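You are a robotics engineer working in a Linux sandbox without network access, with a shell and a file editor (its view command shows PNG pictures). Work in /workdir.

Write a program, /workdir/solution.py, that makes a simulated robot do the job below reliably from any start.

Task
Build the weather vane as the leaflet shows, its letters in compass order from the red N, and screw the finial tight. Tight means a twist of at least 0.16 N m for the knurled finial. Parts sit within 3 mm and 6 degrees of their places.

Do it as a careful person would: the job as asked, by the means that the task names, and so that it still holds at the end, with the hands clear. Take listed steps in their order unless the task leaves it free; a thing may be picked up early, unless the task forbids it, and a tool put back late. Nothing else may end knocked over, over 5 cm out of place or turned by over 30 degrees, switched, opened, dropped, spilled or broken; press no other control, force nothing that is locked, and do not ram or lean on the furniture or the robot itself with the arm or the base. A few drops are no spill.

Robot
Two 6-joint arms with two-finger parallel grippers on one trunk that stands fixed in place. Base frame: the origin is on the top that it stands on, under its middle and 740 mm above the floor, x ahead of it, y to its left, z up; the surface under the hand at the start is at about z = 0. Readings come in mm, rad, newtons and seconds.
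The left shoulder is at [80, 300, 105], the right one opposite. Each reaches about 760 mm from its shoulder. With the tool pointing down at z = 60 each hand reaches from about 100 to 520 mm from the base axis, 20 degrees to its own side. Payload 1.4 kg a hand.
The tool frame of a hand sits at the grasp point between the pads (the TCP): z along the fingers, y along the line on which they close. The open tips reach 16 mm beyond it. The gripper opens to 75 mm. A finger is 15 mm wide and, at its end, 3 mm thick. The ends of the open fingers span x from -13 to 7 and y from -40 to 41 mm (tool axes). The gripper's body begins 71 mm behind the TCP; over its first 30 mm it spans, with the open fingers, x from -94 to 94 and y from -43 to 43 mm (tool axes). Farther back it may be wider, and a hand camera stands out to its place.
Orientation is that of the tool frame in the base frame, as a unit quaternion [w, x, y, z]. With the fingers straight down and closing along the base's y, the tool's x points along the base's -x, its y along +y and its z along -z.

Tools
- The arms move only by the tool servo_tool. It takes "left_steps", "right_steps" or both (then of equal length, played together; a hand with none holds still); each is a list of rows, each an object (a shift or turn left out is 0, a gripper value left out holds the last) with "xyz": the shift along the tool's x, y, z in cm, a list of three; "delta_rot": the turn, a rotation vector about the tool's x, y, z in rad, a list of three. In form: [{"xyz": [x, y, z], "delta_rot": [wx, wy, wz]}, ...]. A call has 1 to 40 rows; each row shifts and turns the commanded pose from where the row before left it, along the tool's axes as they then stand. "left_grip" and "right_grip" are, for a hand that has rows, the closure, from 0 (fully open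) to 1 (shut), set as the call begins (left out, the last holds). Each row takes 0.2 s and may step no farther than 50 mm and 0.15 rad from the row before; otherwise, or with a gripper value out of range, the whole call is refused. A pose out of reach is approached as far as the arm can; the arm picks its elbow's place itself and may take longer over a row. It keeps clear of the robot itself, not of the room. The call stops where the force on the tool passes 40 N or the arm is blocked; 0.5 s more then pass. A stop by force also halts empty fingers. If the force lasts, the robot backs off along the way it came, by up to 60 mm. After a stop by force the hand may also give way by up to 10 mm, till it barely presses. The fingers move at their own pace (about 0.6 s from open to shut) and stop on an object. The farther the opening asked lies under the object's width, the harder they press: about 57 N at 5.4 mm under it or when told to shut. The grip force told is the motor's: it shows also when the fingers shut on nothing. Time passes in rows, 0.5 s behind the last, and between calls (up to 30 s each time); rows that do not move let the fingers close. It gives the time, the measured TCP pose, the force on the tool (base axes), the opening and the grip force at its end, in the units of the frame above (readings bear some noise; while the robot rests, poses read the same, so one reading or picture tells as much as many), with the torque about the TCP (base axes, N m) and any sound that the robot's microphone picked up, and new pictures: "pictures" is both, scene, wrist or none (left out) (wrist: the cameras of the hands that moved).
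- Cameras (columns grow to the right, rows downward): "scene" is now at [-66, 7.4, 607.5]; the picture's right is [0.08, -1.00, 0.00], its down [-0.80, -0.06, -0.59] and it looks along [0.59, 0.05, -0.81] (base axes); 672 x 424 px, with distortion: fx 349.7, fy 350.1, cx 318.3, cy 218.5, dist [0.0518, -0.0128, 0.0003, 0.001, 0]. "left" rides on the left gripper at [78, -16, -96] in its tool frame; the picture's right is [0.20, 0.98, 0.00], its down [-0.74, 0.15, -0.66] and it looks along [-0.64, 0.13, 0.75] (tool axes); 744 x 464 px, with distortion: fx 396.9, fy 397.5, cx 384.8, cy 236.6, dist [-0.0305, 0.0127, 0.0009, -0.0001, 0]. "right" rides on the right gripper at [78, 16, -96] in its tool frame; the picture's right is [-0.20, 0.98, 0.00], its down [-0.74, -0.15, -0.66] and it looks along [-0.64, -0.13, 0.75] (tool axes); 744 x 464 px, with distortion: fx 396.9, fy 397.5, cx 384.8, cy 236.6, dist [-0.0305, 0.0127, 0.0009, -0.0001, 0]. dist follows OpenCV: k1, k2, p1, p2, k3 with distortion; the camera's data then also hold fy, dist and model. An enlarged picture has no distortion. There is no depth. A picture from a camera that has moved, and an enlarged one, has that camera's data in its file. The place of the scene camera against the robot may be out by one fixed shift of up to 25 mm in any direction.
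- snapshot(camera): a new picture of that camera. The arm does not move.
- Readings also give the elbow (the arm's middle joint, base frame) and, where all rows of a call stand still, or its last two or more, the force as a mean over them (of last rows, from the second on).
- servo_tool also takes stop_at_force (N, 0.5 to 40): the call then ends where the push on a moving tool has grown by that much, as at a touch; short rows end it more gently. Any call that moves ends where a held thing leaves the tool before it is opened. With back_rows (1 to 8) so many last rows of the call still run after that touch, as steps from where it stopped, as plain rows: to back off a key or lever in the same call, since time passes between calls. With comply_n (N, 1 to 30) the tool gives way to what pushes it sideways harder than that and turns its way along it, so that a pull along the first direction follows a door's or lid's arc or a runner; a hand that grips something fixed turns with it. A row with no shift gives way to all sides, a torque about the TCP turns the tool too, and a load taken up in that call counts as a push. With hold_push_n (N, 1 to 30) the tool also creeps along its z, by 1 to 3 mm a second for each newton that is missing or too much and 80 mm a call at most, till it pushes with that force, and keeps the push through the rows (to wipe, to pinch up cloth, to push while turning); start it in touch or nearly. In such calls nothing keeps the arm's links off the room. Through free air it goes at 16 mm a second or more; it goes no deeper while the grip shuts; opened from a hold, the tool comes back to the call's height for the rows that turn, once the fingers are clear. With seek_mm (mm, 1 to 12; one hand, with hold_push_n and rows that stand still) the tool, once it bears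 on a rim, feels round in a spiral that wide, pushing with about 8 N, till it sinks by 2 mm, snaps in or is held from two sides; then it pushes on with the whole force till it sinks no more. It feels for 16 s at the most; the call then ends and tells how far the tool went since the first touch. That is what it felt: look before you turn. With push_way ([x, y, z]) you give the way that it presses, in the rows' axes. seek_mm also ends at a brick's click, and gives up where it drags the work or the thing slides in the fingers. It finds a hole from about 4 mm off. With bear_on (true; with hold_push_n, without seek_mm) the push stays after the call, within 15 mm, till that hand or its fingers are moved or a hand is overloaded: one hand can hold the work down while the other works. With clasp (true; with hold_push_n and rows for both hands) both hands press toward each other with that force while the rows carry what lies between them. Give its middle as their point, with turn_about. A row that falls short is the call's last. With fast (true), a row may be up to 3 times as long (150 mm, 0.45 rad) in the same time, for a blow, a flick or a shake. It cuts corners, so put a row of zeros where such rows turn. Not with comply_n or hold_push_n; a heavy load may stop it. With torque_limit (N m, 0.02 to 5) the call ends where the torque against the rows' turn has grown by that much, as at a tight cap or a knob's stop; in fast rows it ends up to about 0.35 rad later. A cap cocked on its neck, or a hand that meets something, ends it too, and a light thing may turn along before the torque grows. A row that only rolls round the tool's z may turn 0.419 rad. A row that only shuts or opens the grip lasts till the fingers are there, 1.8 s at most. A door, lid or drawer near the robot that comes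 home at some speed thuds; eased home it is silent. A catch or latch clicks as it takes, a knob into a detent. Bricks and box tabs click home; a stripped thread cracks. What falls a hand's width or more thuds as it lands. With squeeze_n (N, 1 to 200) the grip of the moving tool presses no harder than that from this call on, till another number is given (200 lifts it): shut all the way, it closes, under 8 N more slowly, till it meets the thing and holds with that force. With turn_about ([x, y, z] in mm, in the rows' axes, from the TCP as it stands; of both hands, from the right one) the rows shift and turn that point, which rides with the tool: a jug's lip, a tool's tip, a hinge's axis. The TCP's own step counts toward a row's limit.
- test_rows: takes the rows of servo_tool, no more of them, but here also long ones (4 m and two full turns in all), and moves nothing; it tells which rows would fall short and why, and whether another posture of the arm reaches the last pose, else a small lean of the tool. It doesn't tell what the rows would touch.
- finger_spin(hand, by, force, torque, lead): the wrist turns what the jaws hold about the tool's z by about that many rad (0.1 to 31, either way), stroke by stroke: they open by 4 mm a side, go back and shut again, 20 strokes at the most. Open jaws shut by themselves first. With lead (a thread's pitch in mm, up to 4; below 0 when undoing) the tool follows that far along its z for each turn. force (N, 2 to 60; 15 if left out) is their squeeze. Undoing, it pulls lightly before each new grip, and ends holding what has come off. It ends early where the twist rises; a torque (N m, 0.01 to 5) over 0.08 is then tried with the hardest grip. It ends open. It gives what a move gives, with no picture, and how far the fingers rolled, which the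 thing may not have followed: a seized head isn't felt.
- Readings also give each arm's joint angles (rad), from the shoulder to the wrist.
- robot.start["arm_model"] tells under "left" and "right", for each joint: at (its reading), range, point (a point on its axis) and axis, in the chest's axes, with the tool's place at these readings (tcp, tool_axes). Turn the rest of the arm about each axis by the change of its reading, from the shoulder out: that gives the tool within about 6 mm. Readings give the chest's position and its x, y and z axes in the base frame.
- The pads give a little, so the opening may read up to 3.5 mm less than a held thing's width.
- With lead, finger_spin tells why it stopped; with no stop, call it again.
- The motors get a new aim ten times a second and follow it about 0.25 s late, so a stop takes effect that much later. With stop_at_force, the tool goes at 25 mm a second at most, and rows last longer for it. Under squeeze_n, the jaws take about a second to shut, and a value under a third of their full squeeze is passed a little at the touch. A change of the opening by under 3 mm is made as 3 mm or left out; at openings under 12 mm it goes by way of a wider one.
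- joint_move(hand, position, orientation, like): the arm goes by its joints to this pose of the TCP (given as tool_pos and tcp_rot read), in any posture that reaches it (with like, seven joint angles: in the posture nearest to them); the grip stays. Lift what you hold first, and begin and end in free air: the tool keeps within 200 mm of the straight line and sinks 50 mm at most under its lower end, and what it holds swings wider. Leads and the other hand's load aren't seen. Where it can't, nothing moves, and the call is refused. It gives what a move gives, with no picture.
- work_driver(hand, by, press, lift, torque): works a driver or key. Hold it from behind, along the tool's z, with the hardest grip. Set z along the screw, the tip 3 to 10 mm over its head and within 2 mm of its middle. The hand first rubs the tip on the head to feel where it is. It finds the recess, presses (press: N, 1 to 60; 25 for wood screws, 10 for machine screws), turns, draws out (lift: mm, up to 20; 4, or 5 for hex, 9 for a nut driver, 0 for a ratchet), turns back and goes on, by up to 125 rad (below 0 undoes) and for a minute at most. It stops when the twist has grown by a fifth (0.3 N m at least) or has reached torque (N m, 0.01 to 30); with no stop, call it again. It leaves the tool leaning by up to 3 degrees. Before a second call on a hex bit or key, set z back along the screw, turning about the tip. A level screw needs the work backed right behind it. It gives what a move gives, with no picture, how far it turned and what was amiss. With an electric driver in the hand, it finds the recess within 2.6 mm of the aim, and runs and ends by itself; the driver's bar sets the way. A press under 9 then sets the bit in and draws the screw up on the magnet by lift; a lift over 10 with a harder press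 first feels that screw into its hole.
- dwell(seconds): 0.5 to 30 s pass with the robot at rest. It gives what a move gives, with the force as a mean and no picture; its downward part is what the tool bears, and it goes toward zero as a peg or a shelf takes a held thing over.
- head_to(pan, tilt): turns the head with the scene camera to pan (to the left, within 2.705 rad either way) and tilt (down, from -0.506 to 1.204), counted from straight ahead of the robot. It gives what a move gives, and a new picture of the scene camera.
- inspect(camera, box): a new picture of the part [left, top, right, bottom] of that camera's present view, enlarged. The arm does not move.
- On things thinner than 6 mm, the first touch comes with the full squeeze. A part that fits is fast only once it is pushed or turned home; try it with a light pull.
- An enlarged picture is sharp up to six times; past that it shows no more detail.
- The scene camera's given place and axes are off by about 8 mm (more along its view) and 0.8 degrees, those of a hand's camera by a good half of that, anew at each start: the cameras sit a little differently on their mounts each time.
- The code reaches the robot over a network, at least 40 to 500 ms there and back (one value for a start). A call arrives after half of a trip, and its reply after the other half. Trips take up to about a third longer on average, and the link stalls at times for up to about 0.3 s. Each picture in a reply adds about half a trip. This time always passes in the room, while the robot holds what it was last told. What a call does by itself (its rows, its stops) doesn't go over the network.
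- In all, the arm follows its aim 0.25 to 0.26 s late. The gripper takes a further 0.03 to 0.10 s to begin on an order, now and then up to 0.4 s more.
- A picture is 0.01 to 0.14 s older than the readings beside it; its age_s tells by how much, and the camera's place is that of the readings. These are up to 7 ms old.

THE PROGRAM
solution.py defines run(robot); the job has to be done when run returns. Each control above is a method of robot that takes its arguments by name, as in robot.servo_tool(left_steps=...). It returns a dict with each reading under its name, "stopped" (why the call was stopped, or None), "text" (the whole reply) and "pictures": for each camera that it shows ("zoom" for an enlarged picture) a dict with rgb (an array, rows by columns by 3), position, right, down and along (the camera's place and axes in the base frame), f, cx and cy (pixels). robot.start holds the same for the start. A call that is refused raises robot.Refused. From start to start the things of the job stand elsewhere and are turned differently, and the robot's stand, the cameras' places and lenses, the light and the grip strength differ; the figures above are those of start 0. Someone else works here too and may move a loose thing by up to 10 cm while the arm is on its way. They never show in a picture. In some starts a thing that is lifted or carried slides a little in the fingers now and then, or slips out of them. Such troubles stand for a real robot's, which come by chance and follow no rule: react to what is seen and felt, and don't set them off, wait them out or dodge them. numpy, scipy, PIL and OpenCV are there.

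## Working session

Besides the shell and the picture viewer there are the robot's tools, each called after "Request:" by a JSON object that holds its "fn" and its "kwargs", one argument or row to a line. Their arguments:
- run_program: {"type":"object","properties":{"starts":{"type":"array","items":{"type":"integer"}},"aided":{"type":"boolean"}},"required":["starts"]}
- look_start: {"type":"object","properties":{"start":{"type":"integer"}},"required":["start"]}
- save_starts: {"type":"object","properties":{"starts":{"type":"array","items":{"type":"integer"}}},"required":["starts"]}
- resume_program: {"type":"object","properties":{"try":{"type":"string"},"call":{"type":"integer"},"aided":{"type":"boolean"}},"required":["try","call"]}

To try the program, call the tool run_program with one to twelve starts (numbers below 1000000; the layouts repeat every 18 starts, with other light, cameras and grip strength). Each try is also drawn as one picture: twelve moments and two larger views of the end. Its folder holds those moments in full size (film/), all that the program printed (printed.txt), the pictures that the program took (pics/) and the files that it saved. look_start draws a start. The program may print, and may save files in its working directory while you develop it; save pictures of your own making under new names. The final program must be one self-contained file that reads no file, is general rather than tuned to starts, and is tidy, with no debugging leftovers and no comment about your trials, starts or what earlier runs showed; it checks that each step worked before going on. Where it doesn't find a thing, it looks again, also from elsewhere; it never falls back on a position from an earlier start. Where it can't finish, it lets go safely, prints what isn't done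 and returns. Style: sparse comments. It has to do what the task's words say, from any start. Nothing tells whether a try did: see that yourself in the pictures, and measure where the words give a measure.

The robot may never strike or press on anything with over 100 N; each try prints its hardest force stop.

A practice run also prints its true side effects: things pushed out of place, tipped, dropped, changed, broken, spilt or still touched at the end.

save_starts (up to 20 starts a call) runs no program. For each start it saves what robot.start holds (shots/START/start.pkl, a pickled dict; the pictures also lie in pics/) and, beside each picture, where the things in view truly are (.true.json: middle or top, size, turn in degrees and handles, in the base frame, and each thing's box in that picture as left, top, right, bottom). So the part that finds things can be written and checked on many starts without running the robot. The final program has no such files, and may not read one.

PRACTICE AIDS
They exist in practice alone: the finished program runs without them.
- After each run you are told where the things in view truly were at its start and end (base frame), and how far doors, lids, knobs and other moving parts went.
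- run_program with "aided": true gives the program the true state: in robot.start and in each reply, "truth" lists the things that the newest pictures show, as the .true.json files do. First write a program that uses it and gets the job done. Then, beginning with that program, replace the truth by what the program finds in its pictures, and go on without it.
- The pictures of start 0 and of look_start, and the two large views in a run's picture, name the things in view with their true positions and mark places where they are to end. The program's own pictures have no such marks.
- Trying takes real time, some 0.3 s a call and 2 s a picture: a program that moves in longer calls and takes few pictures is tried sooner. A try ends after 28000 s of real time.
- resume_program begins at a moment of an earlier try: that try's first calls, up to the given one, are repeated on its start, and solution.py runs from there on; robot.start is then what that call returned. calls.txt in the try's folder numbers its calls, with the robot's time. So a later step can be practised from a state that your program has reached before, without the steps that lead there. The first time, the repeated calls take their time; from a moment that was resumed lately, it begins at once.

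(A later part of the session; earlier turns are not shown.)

```bash
cd /workdir; cat src/d_* src/e_*
```

```text
# ---------------------------------------------------------------- the robot's own shape, and clearance

def make_finger(side):
    """From sections (z, x of the sloping edge, y of the inner face, y of the back), tip first."""
    def slab(*sections):
        return Piece([(x, side * y, z) for z, back, inner, outer in sections for x in (back, 6.7) for y in (inner, outer)])

    tip, knee, waist = (16, -5.4, 0, 2.9), (-9.6, -27.3, 0.6, 7.4), (-37, -51, 2.7, 18.6)
    heel = Piece([(x, side * y, z) for x, z in ((-51, -37), (-93, -51), (-93, -62), (-51, -62)) for y in (3, 19 if z > -40 else 27)])
    solid = Solid([slab(tip, knee), slab(knee, waist), slab(waist, (-52, -51, 3, 27), (-62, -51, 3, 27)), heel])
    solid.sharp[:], solid.exact = False, solid.P[:, 2] > -30
    return solid


def make_body(side):
    lens = pose((78, -16 * side, -96), np.c_[unit((0.2 * side, 0.98, 0)), unit((-0.74, 0.15 * side, -0.66)), unit((-0.64, 0.13 * side, 0.75))])
    return Solid([box((-46, 0, -75.5), vec(104, 100, 27)), lathe([(30, -166), (30, -89)], 12, pose((-44, 0, 0))),
                  box((-82, 0, -100), vec(24, 34, 26)), box(apply(lens, (0, 0, -12)), vec(25, 25, 25), lens[:3, :3]),
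                  Piece([(x, y + d, z + e) for x, y, z in ((-18, 0, -120), (80, -17 * side, -108)) for d in (-7, 7) for e in (-7, 7)])],
                 step=50)


class Field:
    """Distance from a solid, sampled on a grid."""

    def __init__(self, solid, cell, pad):
        self.low, self.cell = solid.points.min(0) - pad, cell
        self.shape = ((solid.points.max(0) + pad - self.low) / cell).astype(int)
        inside = np.zeros(self.shape, bool)
        for p in solid.pieces:
            a, b = (((x - self.low) / cell).astype(int) for x in (p.points.min(0), p.points.max(0) + 2 * cell))
            cells = np.stack(grid(*map(np.arange, a, b)), 1)
            inside[tuple(cells[p.depth(cells * cell + self.low) < 0.3 * cell].T)] = True
        self.values = ((ndimage.distance_transform_edt(~inside) - ndimage.distance_transform_edt(inside)) * cell).astype(np.float32)

    def at(self, x, y, z):
        i = [np.clip((v - low) / self.cell + 0.5, 0, n - 1).astype(int) for v, low, n in zip((x, y, z), self.low, self.shape)]
        return self.values[tuple(i)]


FINGERS = {s: make_finger(s) for s in (1, -1)}
BODIES = {hand: make_body(s) for hand, s in SIDE.items()}
FINGER_FIELD, BODY_FIELD = Field(FINGERS[1], 1.0, 45), Field(BODIES['left'], 2.0, 50)
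POLE = beads((0, 0, 0), (-50, 0, 620), 50)
FAR = 35.0
COLUMNS = np.vstack([beads(base + 20 * EZ, base + 110 * EZ, 52) for base in BASE.values()])


def hand_gaps(P, opening, side=1.0):
    """Distances of points, given in tool axes, from the fingers and from the hand's body."""
    x, y, z = P[..., 0], P[..., 1], P[..., 2]
    return FINGER_FIELD.at(x, abs(y) - opening / 2, z), BODY_FIELD.at(x, y * side, z)


def arm_balls(hand, Q):
    """Centres and radii of balls that cover the links (the first eleven) and the hand."""
    s, e, w, H, T = arm_points(hand, Q)
    t = np.linspace(0, 1, 5)[1:, None]
    wrist = apply(H, [(0, 0, 0), (-55, 0, 0), (0, 0, -40)])
    palm = apply(T, [(-44, 0, -125), (-20, 0, -65), (-70, 0, -70), (0, 0, -5), (85, -17 * SIDE[hand], -104), (35, 0, -112)])
    centres = np.concatenate([s[:, None] + (e - s)[:, None] * t, e[:, None] + (w - e)[:, None] * t, wrist, palm], 1)
    return centres, vec(52, 52, 52, 60, 58, 52, 48, 48, 40, 52, 42, 45, 66, 62, 45, 24, 30)


class Obstacles:
    """Small balls on the table, big balls for the rest of the robot, and the wall."""

    def __init__(self, small, big, wall):
        self.small, self.big, self.wall = small, big, wall
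        self.tree = cKDTree(small[:, :3])

    def nearest(self, P):
        d, i = self.tree.query(P, 3, distance_upper_bound=100)
        return (d - np.append(self.small[:, 3], 0)[i]).min(-1)

    def of_load(self, balls, poses):
        """Gap between a part at each pose and the other things."""
        return np.minimum(FAR, (self.nearest(apply(poses, balls[:, :3])) - balls[:, 3]).min(1))

    def of_arm(self, hand, Q, opening, load=None):
        """Gap around the arm at each posture; load holds the balls of a carried part, in tool axes."""
        if len(Q) > 150:
            openings = np.broadcast_to(opening, len(Q))
            return np.concatenate([self.of_arm(hand, Q[k:k + 150], openings[k:k + 150], load) for k in range(0, len(Q), 150)])
        if not len(Q):
            return np.zeros(0)
        T, opening = fk(hand, Q), np.broadcast_to(opening, len(Q))[:, None]
        centres, radii = arm_balls(hand, Q)
        links = centres[:, :11]
        gaps = [self.nearest(links) - radii[:11] - 5, links[..., 2] - radii[:11], self.wall - centres[..., 0] - radii,
                ball_gaps(centres, radii, self.big), body_gaps(hand, Q, opening),
                apply(T, BODIES[hand].points)[..., 2] - 3]
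        for s, finger in FINGERS.items():
            gaps.append(apply(T, finger.points)[..., 2] + s * opening / 2 * T[:, 2, 1:2] + 1 + np.minimum(finger.points[:, 2], 0) / 25)
        middle = apply(T, [(0, 0, -75)])[:, 0]
        near = self.small[((self.small[:, :3] > middle.min(0) - 160) & (self.small[:, :3] < middle.max(0) + 160)).all(1)]
        if len(near):
            fingers, body = hand_gaps(apply(inv(T), near[:, :3]), opening, SIDE[hand])
            gaps.append(np.minimum(fingers, body - 2.5) - near[:, 3])
        if load is not None:
            P = apply(T, load[:, :3])
            gaps += [self.nearest(P) - load[:, 3], P[..., 2] - load[:, 3], self.wall - P[..., 0],
                     ball_gaps(P, load[:, 3], np.vstack([self.big, COLUMNS]))]
        return np.minimum(FAR, np.min([g.min(1) for g in gaps], 0))


def ball_gaps(centres, radii, balls):
    return (np.linalg.norm(centres[:, :, None] - balls[:, :3], axis=3) - balls[:, 3]).min(2) - radii


def from_line(P, a, b):
    P, d = P - a[..., None, :], (b - a)[..., None, :]
    return np.linalg.norm(P - d * np.clip((P * d).sum(-1) / (d * d).sum(-1), 0, 1)[..., None], axis=-1)


def body_gaps(hand, Q, opening):
    """How much nearer the robot would let a hand come to its own upper arm and to the bases."""
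    shoulder, elbow, _, _, T = arm_points(hand, Q)
    gaps = np.full((len(Q), 1), FAR)
    near = np.min([np.linalg.norm(T[:, :2, 3] - base[:2], axis=1) for base in BASE.values()], 0) < 300
    if near.any():
        lens = BODIES[hand].pieces[3].points
        finger = vec((7, 3, 16), (-5, 3, 16), (7, 7, -10), (-27, 7, -10), (7, 18, -37), (-51, 18, -37), (-93, 27, -51))
        body = np.stack(grid((-98, -46, 6), (-50, 0, 50), (-62, -89)), 1)
        P = [apply(T[near], finger * (1, s, 1)) + s * (opening[near] / 2 * T[near, :3, 1])[:, None] for s in (1, -1)]
        P = np.concatenate(P + [apply(T[near], np.vstack([body, lens]))], 1)
        limit = np.r_[np.full(P.shape[1] - len(lens), 52), np.full(len(lens), 44)]
        lines = [from_line(P, shoulder[near], elbow[near]) - limit]
        for base in BASE.values():
            lines += [from_line(P, base, base + 100 * EZ) - limit - 16, from_line(P, base - 85 * EY, base + 85 * EY) - 52]
        gaps[near, 0] = np.min(lines, (0, 2))
    return gaps


JOINT_LEVER = vec(500, 500, 400, 260, 220, 130)


def joint_line(a, b, step=14.0):
    return np.linspace(a, b, int(norm((b - a) * JOINT_LEVER) / step) + 2)


def find_path(hand, start, goal, obstacles, opening, load=None):
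    """Postures from start to goal, straight or by one or two waypoints, that keep well clear; None if there are none."""
    def gaps(Q):
        return obstacles.of_arm(hand, Q, opening, load)

    ends = np.array([start, goal])
    end_gaps, end_places = gaps(ends), fk(hand, ends)[:, :3, 3]

    def free(a, b, margin):
        Q = joint_line(a, b)
        away = np.linalg.norm(fk(hand, Q)[:, None, :3, 3] - end_places, axis=2)
        need = np.minimum(margin, (end_gaps - 3 + 0.1 * away).min(1))
        return all((gaps(Q[k::4]) >= need[k::4]).all() for k in (2, 0, 1, 3))

    rng = np.random.default_rng(0)
    for margin in (24, 14):
        if free(start, goal, margin):
            return [start, goal]
        t = rng.uniform(0, 1, (500, 1))
        via = start + t * (goal - start) + rng.normal(0, 1, (500, 6)) * rng.uniform(0.05, 0.6, (500, 1))
        via -= rng.uniform(0, 0.6, (500, 1)) * vec(0, 1, 0.3, -0.6, 0, 0)
        via = via[joint_margin(via) > 0.05]
        via = via[gaps(via) >= margin]
        via = via[np.argsort(sum(np.linalg.norm((via - q) * JOINT_LEVER, axis=1) for q in ends))]
        outward, inward = [], []
        for q in np.vstack([via[:40], via[40::4]]):
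            first, last = free(start, q, margin), free(q, goal, margin)
            if first and last:
                return [start, q, goal]
            for a, b in ([(q, b) for b in inward[:5]] if first else [(a, q) for a in outward[:5]] if last else []):
                if free(a, b, margin):
                    return [start, a, b, goal]
            outward += [q] * first
            inward += [q] * last
    return None


# ---------------------------------------------------------------- fitting solids to pictures

class Frame:
    """A pose relative to a parent. With sigma (mm, then degrees; the parent's axes) a fit may move it."""

    def __init__(self, T, parent=None, sigma=None, solid=None):
        self.T, self.parent, self.solid = T, parent, solid
        self.expect(T, sigma)

    def expect(self, T, sigma):
        self.mean = T
        self.sigma = None if sigma is None else np.r_[sigma[:3], np.radians(sigma[3:])]

    def chain(self):
        return [self] + (self.parent.chain() if self.parent else [])

    def world(self):
        return self.parent.world() @ self.T if self.parent else self.T

    def offset(self):
        return np.r_[self.T[:3, 3] - self.mean[:3, 3], rotvec(self.T[:3, :3] @ self.mean[:3, :3].T)]


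class View:
    """An undistorted picture, the frame of its camera, and the things that may block its sight."""

    def __init__(self, rgb, f, centre, frame, blockers=(), inner=0.5):
        self.rgb, self.f, self.centre, self.frame = rgb, f, np.asarray(centre, float), frame
        self.blockers, self.inner = list(blockers), inner
        self.size = vec(rgb.shape[1], rgb.shape[0])
        self.smooth = cv2.GaussianBlur(rgb.astype(np.float32), (0, 0), 0.8)
        fine = np.linalg.norm(np.diff(self.smooth[::4], axis=1), axis=2)
        self.floor = max(1.2, 2.5 * float(np.median(fine)))
        self.maps = {}

    def pixels(self, C):
        return C[..., :2] / np.maximum(C[..., 2:], 1.0) * self.f + self.centre

    def project(self, P):
        return self.pixels(apply(inv(self.frame.world()), P))

    def ray(self, u):
        T = self.frame.world()
        return T[:3, 3], unit(np.insert((np.asarray(u) - self.centre) / self.f, 2, 1.0, -1)) @ T[:3, :3].T

    def on_level(self, u, z):
        o, d = self.ray(u)
        return o + d * (z - o[2]) / d[..., 2:]

    def inside(self, u, border=3):
        return ((u >= border) & (u < self.size - border)).all(-1)

    def edge_maps(self, scale):
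        """Edge strength in eight directions, shrunk by scale and spread by a pixel."""
        if scale not in self.maps:
            small = cv2.resize(self.smooth, None, fx=1 / scale, fy=1 / scale, interpolation=cv2.INTER_AREA)
            gx, gy = cv2.Sobel(small, cv2.CV_32F, 1, 0) / 8, cv2.Sobel(small, cv2.CV_32F, 0, 1) / 8
            xx, xy, yy = (gx * gx).sum(2), (gx * gy).sum(2), (gy * gy).sum(2)
            g = np.sqrt(xx + yy)
            angle = 0.5 * np.arctan2(2 * xy, xx - yy)
            ridge = np.clip(g / (cv2.GaussianBlur(g, (0, 0), 2.0) + 0.5 * self.floor) - 0.7, 0, 1)
            strength = ridge * g / (g + 1.5 * self.floor)
            maps = [cv2.GaussianBlur(cv2.dilate(strength * np.cos(angle - k * PI / 8) ** 8, np.ones((2, 2))),
                                     (0, 0), 0.7) for k in range(8)]
            self.maps[scale] = np.stack(maps).astype(np.float32)
        return self.maps[scale]


class Outline:
    """The edge points of one body that one view can see."""

    def __init__(self, view, body, others=(), most=500, self_hiding=True):
        solid, W, cam = body.solid, body.world(), view.frame.world()
        M = inv(cam) @ W
        eye = inv(M)[:3, 3]
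        i, rim = solid.edges_from(eye)
        C = apply(M, solid.P[i])
        u = view.pixels(C)
        t = view.pixels(C + solid.tangent[i] @ M[:3, :3].T * 0.1) - u
        span = np.linalg.norm(t, axis=1) * np.maximum(C[:, 2], 1.0) / view.f * 10
        k = np.nonzero(view.inside(u) & (C[:, 2] > 20) & (span > 0.3))[0]
        share = max(1.0, len(k) / most)
        k = k[(np.arange(int(len(k) / share)) * share).astype(int)]
        self.whole = float((solid.length[i[k]] * span[k]).sum()) * share
        if self_hiding and len(k):
            k = k[~solid.hides(eye, solid.P[i[k]], solid.owner[i[k]])]
        for other, grow in [(b, 0.2) for b in others if b is not body] + view.blockers:
            if len(k) and other is not body:
                O = inv(other.world())
                k = k[~other.solid.hides(apply(O, cam[:3, 3]), apply(O @ W, solid.P[i[k]]), grow=grow)]
        self.view, self.body = view, body
        self.P, self.u, self.rim = solid.P[i[k]], u[k], rim[k]
        t = t[k] / np.linalg.norm(t[k], axis=1)[:, None]
        self.normal = np.c_[-t[:, 1], t[:, 0]]
        outward = view.pixels(C[k] + (solid.na + solid.nb)[i[k]] @ M[:3, :3].T * 0.1) - self.u
        self.normal[(outward * self.normal).sum(1) < 0] *= -1
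        self.mm = C[k, 2] / view.f
        self.weight = solid.length[i[k]] * span[k] * share * np.where(self.rim, 1.0, view.inner)
        self.shift = np.zeros(2)

    def scores(self, scale, reach):
        """How well the outline lies on edges, for every shift of up to reach cells either way."""
        maps = self.view.edge_maps(scale)
        _, h, w = maps.shape
        k = np.round(np.arctan2(self.normal[:, 1], self.normal[:, 0]) / (PI / 8)).astype(int) % 8
        c = np.round((self.u + 0.5) / scale).astype(int)
        d = np.arange(-reach, reach + 1)
        x, y = np.clip(c[:, :1] + d, 0, w - 1), np.clip(c[:, 1:] + d, 0, h - 1)
        found = maps.ravel()[((k * h)[:, None] + y)[:, :, None] * w + x[:, None, :]]
        return np.tensordot(self.weight.astype(np.float32), found, 1)

    def match(self, reach_mm):
        """Finds for each point the likeliest edge along its normal."""
        view, n = self.view, self.normal
        if not len(n):
            self.target, self.found = np.zeros(0), np.zeros(0)
            return
        reach = max(2.0, reach_mm / float(np.median(self.mm)))
        s = np.arange(-math.ceil(reach) - 2, math.ceil(reach) + 3, dtype=np.float32)
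        t = np.c_[n[:, 1], -n[:, 0]]
        line = (self.u + self.shift)[:, None] + n[:, None] * s[:, None]

        def colours(side):
            grid = (line + t[:, None] * side).astype(np.float32)
            return cv2.remap(view.smooth, grid[..., 0], grid[..., 1], cv2.INTER_LINEAR, borderMode=cv2.BORDER_REPLICATE)

        a, b, c = colours(-1.5), colours(0.0), colours(1.5)
        mean = (a + b + c) / 3
        g = np.linalg.norm(mean[:, 2:] - mean[:, :-2], axis=2) / 2
        across = np.linalg.norm(a - c, axis=2)[:, 2:-2] / 3
        lo, mid, hi = g[:, :-2], g[:, 1:-1], g[:, 2:]
        peak = (mid >= lo) & (mid > hi) & (mid > view.floor) & (across < 0.55 * mid + 0.3 * view.floor)
        worth = peak * mid / (mid + 4 * view.floor) * np.exp(-(s[2:-2] / reach) ** 2)
        r, j = np.arange(len(n)), worth.argmax(1)
        lo, mid, hi = lo[r, j], mid[r, j], hi[r, j]
        fine = np.clip(0.5 * (lo - hi) / np.minimum(lo - 2 * mid + hi, -1e-6), -0.5, 0.5)
        self.target = ((self.u + self.shift) * n).sum(1) + s[2:-2][j] + fine
        self.found = peak[r, j] * mid / (mid + 1.5 * view.floor)

    def misses(self):
        """Distances (mm) from the matched edges, with the points and their gradients in the world."""
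        cam = self.view.frame.world()
        X = apply(self.body.world(), self.P)
        C = apply(inv(cam), X)
        r = ((self.view.pixels(C) * self.normal).sum(1) - self.target) * self.mm
        g = np.c_[self.normal, -(self.normal * C[:, :2]).sum(1) / C[:, 2]]
        return r, X, g @ cam[:3, :3].T

    def support(self):
        """The share of the outline that lies on an edge."""
        if not len(self.P):
            return 0.0
        r = self.misses()[0]
        good = (self.found > 0) * np.exp(-(r / (0.3 + 0.9 * self.mm)) ** 4)
        return float((good * self.weight).sum() / self.weight.sum())


class Fit:
    """Moves the free frames till the edges of the bodies lie on the edges in the views."""

    def __init__(self, views, bodies, search=0.0, reaches=(2.5, 1.8, 1.2, 0.8, 0.6), most=500, pairs=None, others=(), loose=None):
        self.before = {frame: frame.T for frame in loose or {}}
        for frame in self.before:
            frame.expect(frame.T, loose[frame])
        self.pairs = pairs or [(v, b) for v in views for b in bodies]
        frames = [f for v, b in self.pairs for f in v.frame.chain() + b.chain() if f.sigma is not None]
        self.frames = list(dict.fromkeys(frames))
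        for k, reach in enumerate(reaches):
            self.outlines = [Outline(v, b, list(bodies) + list(others), most) for v, b in self.pairs]
            if k == 0 and search:
                self.find_shifts(search)
            for o in self.outlines:
                o.match(reach)
            if k == 0 and search:
                self.step(None)
            for _ in range(3):
                self.step(reach)
        for frame in self.before:
            frame.expect(frame.T, None)

    def undo(self):
        for frame, T in self.before.items():
            frame.T = T

    def find_shifts(self, search):
        """Bodies that can only move together against a camera are looked for together."""
        groups = {}
        for o in self.outlines:
            if len(o.P) > 5:
                apart = set(o.view.frame.chain()) ^ set(o.body.chain())
                loose = frozenset(f for f in apart if f.sigma is not None and f.sigma[:3].max() > 1.5)
                if loose:
                    groups.setdefault((o.view, loose), []).append(o)
        for group in groups.values():
            mm = float(np.median(np.concatenate([o.mm for o in group])))
            scale = int(np.clip(round(max(0.55, search / 25) / mm), 1, 6))
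            reach = max(2, int(search / mm / scale))
            d = np.arange(-reach, reach + 1)
            total = sum(o.scores(scale, reach) for o in group) * (1 - 0.12 * (d ** 2 + d[:, None] ** 2) / reach ** 2)
            y, x = np.unravel_index(total.argmax(), total.shape)
            for o in group:
                o.shift = vec(d[x], d[y]) * scale

    def step(self, reach):
        n = 6 * len(self.frames)
        H, b = np.zeros((n, n)), np.zeros(n)
        worlds = [f.world() for f in self.frames]
        for o in self.outlines:
            if not len(o.P):
                continue
            r, X, g = o.misses()
            w = o.weight * o.found / 12.0 / (0.1 ** 2 + (0.35 * o.mm) ** 2)
            if reach:
                w = w / (1 + (r / (0.25 * reach + 0.4 * o.mm)) ** 2) ** 2
            J = np.zeros((len(r), n))
            for k, (f, W) in enumerate(zip(self.frames, worlds)):
                sign = (f in o.body.chain()) - (f in o.view.frame.chain())
                if sign:
                    J[:, 6 * k:6 * k + 3] = sign * g @ W[:3, :3]
                    J[:, 6 * k + 3:6 * k + 6] = sign * np.cross(X - W[:3, 3], g) @ W[:3, :3]
            H += J.T @ (J * w[:, None])
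            b += J.T @ (w * r)
        for k, f in enumerate(self.frames):
            A = np.kron(np.eye(2), f.T[:3, :3]) / f.sigma[:, None]
            H[6 * k:6 * k + 6, 6 * k:6 * k + 6] += A.T @ A
            b[6 * k:6 * k + 6] += A.T @ (f.offset() / f.sigma)
        self.H = H
        if n:
            d = -np.linalg.solve(H, b)
            for k, f in enumerate(self.frames):
                f.T = f.T @ pose(d[6 * k:6 * k + 3], rot(d[6 * k + 3:6 * k + 6]))

    def support(self, body=None, view=None):
        chosen = [o for o in self.outlines if body in (None, o.body) and view in (None, o.view)]
        total = sum(o.weight.sum() for o in chosen)
        return sum(o.support() * o.weight.sum() for o in chosen) / total if total else 0.0

    def seen(self, body=None, view=None):
        """Length (mm) of outline in sight."""
        return sum(o.weight.sum() for o in self.outlines if body in (None, o.body) and view in (None, o.view))

    def doubt(self, body, point, against=None):
        """Covariance of where a point of a body lies, in the world or against another frame."""
        X = apply(body.world(), point)
        J = np.zeros((3, len(self.H)))
        for k, f in enumerate(self.frames):
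            sign = (f in body.chain()) - (against is not None and f in against.chain())
            W = f.world()
            J[:, 6 * k:6 * k + 3] = sign * W[:3, :3]
            J[:, 6 * k + 3:6 * k + 6] = sign * np.cross(W[:3, :3].T, X - W[:3, 3]).T
        return J @ np.linalg.solve(self.H, J.T)
```

```bash
cd /workdir; cat src/f_*
```

```text
# ---------------------------------------------------------------- driving the robot

class Trouble(Exception):
    """A step did not work out."""


class Stopped(Trouble):
    """A move ended early."""


STILL = [{'xyz': [0, 0, 0]}]
FRICTION = vec(9, 20, 22, 23, 15, 13) / 1000
SIDE_STEP = vec(10, 12, 14, 20, 20, 20) / 1000
OPEN = 75.0
LINKS = [Solid([lathe([(r, -r), (r, length + r * 0.8)], 10)], step=200) for r, length in ((50, UPPER), (50, FORE), (42, WRIST), (45, 55))]


def camera_pose(picture):
    U, _, V = np.linalg.svd(np.c_[picture['right'], picture['down'], picture['along']])
    return pose(picture['position'], U @ V)


def frame_along(a, b):
    z = unit(b - a)
    x = unit(np.cross(z, (0.3, 0.5, 0.81)))
    return pose(a, np.c_[x, np.cross(z, x), z])


class Arm:
    """One arm. Postures given to it are true ones; it allows for its own reading error and for joint friction."""

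    def __init__(self, rig, hand):
        self.rig, self.hand = rig, hand
        self.frame = Frame(pose())
        self.fingers = [Frame(pose(), self.frame, solid=FINGERS[s]) for s in (1, -1)]
        self.body = Frame(pose(), self.frame, solid=BODIES[hand])
        self.links = [Frame(pose(), solid=s) for s in LINKS]
        self.errors, self.mishaps, self.held, self.width, self.fumbles = [], [], None, 0.0, 0
        self.lag, self.way = {1: FRICTION.copy(), -1: -FRICTION}, np.zeros(6)
        self.update()
        self.order = self.read.copy()
        self.mount = Frame(inv(fk(hand, self.read)) @ camera_pose(rig.robot.start['pictures'][hand]), self.frame)

    def update(self):
        reply, hand, s = self.rig.reply, self.hand, SIDE[self.hand]
        a = reply[hand + '_joint angles']
        T = fk(hand, vec(-s * a[0], a[1], a[3], a[4], -s * (a[5] - PI / 2), -s * a[6]))
        self.read = ik(hand, pose(reply[hand + '_tool_pos'], T[:3, :3]))
        self.opening = float(reply[hand + '_gripper_width'])
        self.q = self.read + self.error(self.read)
        shoulder, elbow, wrist, H, self.frame.T = arm_points(hand, self.q)
        self.frame.expect(self.frame.T, None)
        for finger, side in zip(self.fingers, (1, -1)):
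            finger.T = pose((0, side * self.opening / 2, 0))
        joints = [shoulder, elbow, wrist, H[:3, 3], apply(H, (-55, 0, 0))]
        for link, a, b in zip(self.links, joints, joints[1:]):
            link.T = frame_along(a, b)

    def error(self, q):
        """True minus read joint angles, from the nearest postures at which the hand's camera told them."""
        if not self.errors:
            return np.zeros_like(q)
        at, error = map(np.array, zip(*self.errors))
        w = 1 / (((q[..., None, :] - at) ** 2).sum(-1) + 1e-3) ** 2
        return w @ error / (w.sum(-1, keepdims=True) + 0.3)

    def learn(self):
        """Takes the fitted pose of the hand as the true one."""
        self.errors = [e for e in self.errors if norm(e[0] - self.read) > 0.3]
        self.errors.append((self.read, ik(self.hand, self.frame.T) - self.read))
        self.update()

    def orders(self, path, speed):
        """Joint orders, one a row, that lead through the true postures of path."""
        path = np.array(path)
        path = np.vstack([self.read, path - self.error(path - self.error(path))])
        dense = np.vstack([path[:1]] + [joint_line(a, b, 3.0)[1:] for a, b in zip(path, path[1:])])
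        T = fk(self.hand, dense)
        steps = np.maximum(np.linalg.norm(np.diff(T[:, :3, 3], axis=0), axis=1), 230 * np.linalg.norm(np.diff(dense, axis=0), axis=1))
        along = np.r_[0, np.cumsum(steps + 1e-6)]
        n = int(along[-1] / (0.2 * speed) * 1.2) + 2
        pace = np.minimum(np.minimum(np.arange(1, n + 1) / 2, np.arange(n, 0, -1) / 3.5), 1)
        at = np.r_[0, np.cumsum(pace)] / pace.sum() * along[-1]
        Q = np.array([np.interp(at, along, column) for column in dense.T]).T
        out, mark = [], Q[0]
        for k in range(1, n + 1):
            ahead = Q[min(n, k + 1)] - mark
            moving = abs(ahead) > 0.003
            self.way = np.where(moving, np.sign(ahead), self.way)
            mark = np.where(moving, Q[k], mark)
            out.append(Q[k] + np.where(self.way > 0, self.lag[1], np.where(self.way < 0, self.lag[-1], 0)))
        return out, Q

    def rows(self, orders):
        """Rows that take the commanded pose through joint orders, within the limits of a row."""
        rows = []
        for q in orders:
            T = fk(self.hand, np.linspace(self.order, q, 2))
            while np.max([np.divide(apart(A, B), (48, 0.145)) for A, B in zip(T, T[1:])]) > 1:
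                T = fk(self.hand, np.linspace(self.order, q, len(T) + 1))
            rows += [{'xyz': (d[:3, 3] / 10).tolist(), 'delta_rot': rotvec(d[:3, :3]).tolist()} for d in inv(T[:-1]) @ T[1:]]
            self.order = q
        return rows

    def send(self, rows, **options):
        why = None
        for k in range(0, len(rows), 40):
            try:
                why = why or self.rig.call('servo_tool', **{self.hand + '_steps': rows[k:k + 40]}, **options)['stopped']
            except self.rig.robot.Refused as refusal:
                why = str(refusal)
        if why or abs(self.order - self.read).max() > 0.17:
            note('STOP', why, self.order, self.read, self.rig.reply[self.hand + '_wrist_torque'])  #dbg
            if 'torque_limit' in options:
                self.rig.call('servo_tool', **{self.hand + '_steps': STILL}, **self.jaws(self.width + 2 * PLAY))
            self.order, self.way = self.read.copy(), np.zeros(6)
            self.sync()
            raise Stopped(f'the {self.hand} arm did not get where it was sent: {why}')

    def follow(self, path, speed=160.0, learn=0.0, **options):
        """With learn, so much of how far the joints then trail their orders is taken for friction from now on."""
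        self.rig.aim = self, path[-1]
        orders, Q = self.orders(path, speed)
        self.send(self.rows(orders), **options)
        sure = abs(Q - Q[-1]).max(0) > 0.006
        note('move', self.hand, (self.read - Q[-1]) * 1000, (self.order - self.read) * 1000, self.way, fk(self.hand, self.read)[:3, 3] - fk(self.hand, Q[-1])[:3, 3])  #dbg
        for way, lag in self.lag.items():
            lag += learn * np.clip(self.order - self.read - lag, -0.015, 0.015) * (sure & (self.way == way))

    def line(self, *poses):
        """Postures along straight lines from where the hand is through poses."""
        poses = (self.frame.T,) + poses
        steps = [between(A, B, int(max(np.divide(apart(A, B), (8, 0.04)))) + 1)[1:] for A, B in zip(poses, poses[1:])]
        return ik(self.hand, np.concatenate(steps))

    def come(self, T, way_in, speed=45.0):
        """Arrives at T along the vector way_in, after a side step that gives each joint's friction a known sense."""
        path = ik(self.hand, between(shifted(T, -way_in), T, 4))
        moves = path[-1] - path[0]
        sense = np.where(abs(moves) > 0.003, np.sign(moves), vec(1, 1, 1, -1, 1, 1))
        self.follow([path[0] - sense * np.maximum(0, SIDE_STEP - abs(moves)), *path], speed, learn=1.0)

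    def go_on(self, T):
        """Carries the last move on to T, with the joints' friction as it stands."""
        self.send(self.rows(self.order + np.linspace(0, 1, 4)[1:, None] * (ik(self.hand, T) - self.q)))

    def sync(self):
        """Makes the commanded pose a known one."""
        T = fk(self.hand, self.order)
        x, y, z, w = Rot.from_matrix(T[:3, :3]).as_quat().tolist()
        try:
            self.rig.call('joint_move', hand=self.hand, position=T[:3, 3].tolist(), orientation=[w, x, y, z],
                          like=[float(a) for a in self.rig.reply[self.hand + '_joint angles']])
        except self.rig.robot.Refused:
            note('sync refused')  #dbg
            pass

    def take(self, part, T, width):
        part.T, part.parent, self.held, self.width, self.fumbles = T, self.frame, part, width, 0

    def shyness(self, T):
        """A cost for tool poses like those at which something has gone wrong."""
        cost = np.zeros(T.shape[:-2])
        for M in self.mishaps:
            cost += 4 * np.exp(-((T[..., :3, :3] - M[:3, :3]) ** 2).sum((-1, -2)) / 0.3 - ((T[..., :3, 3] - M[:3, 3]) ** 2).sum(-1) / 70 ** 2)
        return cost

    def load(self):
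        return None if self.held is None else np.c_[apply(self.held.T, self.held.kind.balls[:, :3]), self.held.kind.balls[:, 3]]

    def balls(self, Q=None):
        centres, radii = arm_balls(self.hand, self.q[None] if Q is None else Q)
        return np.c_[centres.reshape(-1, 3), np.tile(radii, len(centres))]

    def jaws(self, opening, squeeze=200.0):
        return {} if opening is None else {self.hand + '_grip': float(np.clip(1 - opening / OPEN, 0, 1)), 'squeeze_n': squeeze}

    def grip(self, opening, squeeze=200.0):
        self.send(STILL * (1 if opening else 3), **self.jaws(opening, squeeze))


class Rig:
    """The robot's arms and cameras."""

    def __init__(self, robot):
        self.robot, self.reply = robot, robot.start
        self.arms = {hand: Arm(self, hand) for hand in SIDE}
        self.aim = self.arms['left'], self.arms['left'].q
        self.lenses = {name: dict(robot.start['pictures'][name]) for name in ('scene', 'left', 'right')}
        self.head = Frame(camera_pose(self.lenses['scene']))
        self.scene = Frame(pose(), self.head)

    def call(self, tool, **arguments):
        reply = getattr(self.robot, tool)(**arguments)
        if 'left_tool_pos' in reply:
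            self.reply = reply
            for arm in self.arms.values():
                arm.update()
        return reply

    def turn_head(self, pan, tilt):
        self.head.T = camera_pose(self.call('head_to', pan=pan, tilt=tilt)['pictures']['scene'])

    def frame_of(self, camera):
        return self.scene if camera == 'scene' else self.arms[camera].mount

    def pixels(self, camera, P):
        """Where points of the world fall in a camera's plain picture."""
        lens, C = self.lenses[camera], apply(inv(self.frame_of(camera).world()), P)
        x = C[..., :2] / np.maximum(C[..., 2:], 10.0)
        r2 = np.minimum((x * x).sum(-1, keepdims=True), 2.0)
        return x * (1 + lens['dist'][0] * r2 + lens['dist'][1] * r2 ** 2) * lens['f'] + (lens['cx'], lens['cy'])

    def size(self, camera):
        return vec(*self.lenses[camera]['rgb'].shape[1::-1])

    def enlarge(self, camera, middle, half):
        """The view of a box about a pixel, at least half pixels wide and high to either side."""
        size = self.size(camera)
        half = size * np.clip((half / size).max(), 1 / 12, 0.5)
        middle = np.clip(middle, half, size - half)
        picture = self.call('inspect', camera=camera, box=[int(round(x)) for x in (*(middle - half), *(middle + half))])['pictures']['zoom']
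        blockers = []
        for hand, arm in self.arms.items():
            blockers += [(f, 1.0) for f in arm.fingers] if hand == camera else [(f, 2.0) for f in arm.fingers + [arm.body] + arm.links]
        return View(picture['rgb'], picture['f'], (picture['cx'], picture['cy']), self.frame_of(camera), blockers)

    def look(self, camera, P, spare):
        """The view that just takes in points, with some mm to spare."""
        u = np.clip(self.pixels(camera, P), 0, self.size(camera))
        distance = np.linalg.norm(P - self.frame_of(camera).world()[:3, 3], axis=1).min()
        return self.enlarge(camera, (u.min(0) + u.max(0)) / 2, np.ptp(u, axis=0) / 2 + spare / distance * self.lenses[camera]['f'])
```

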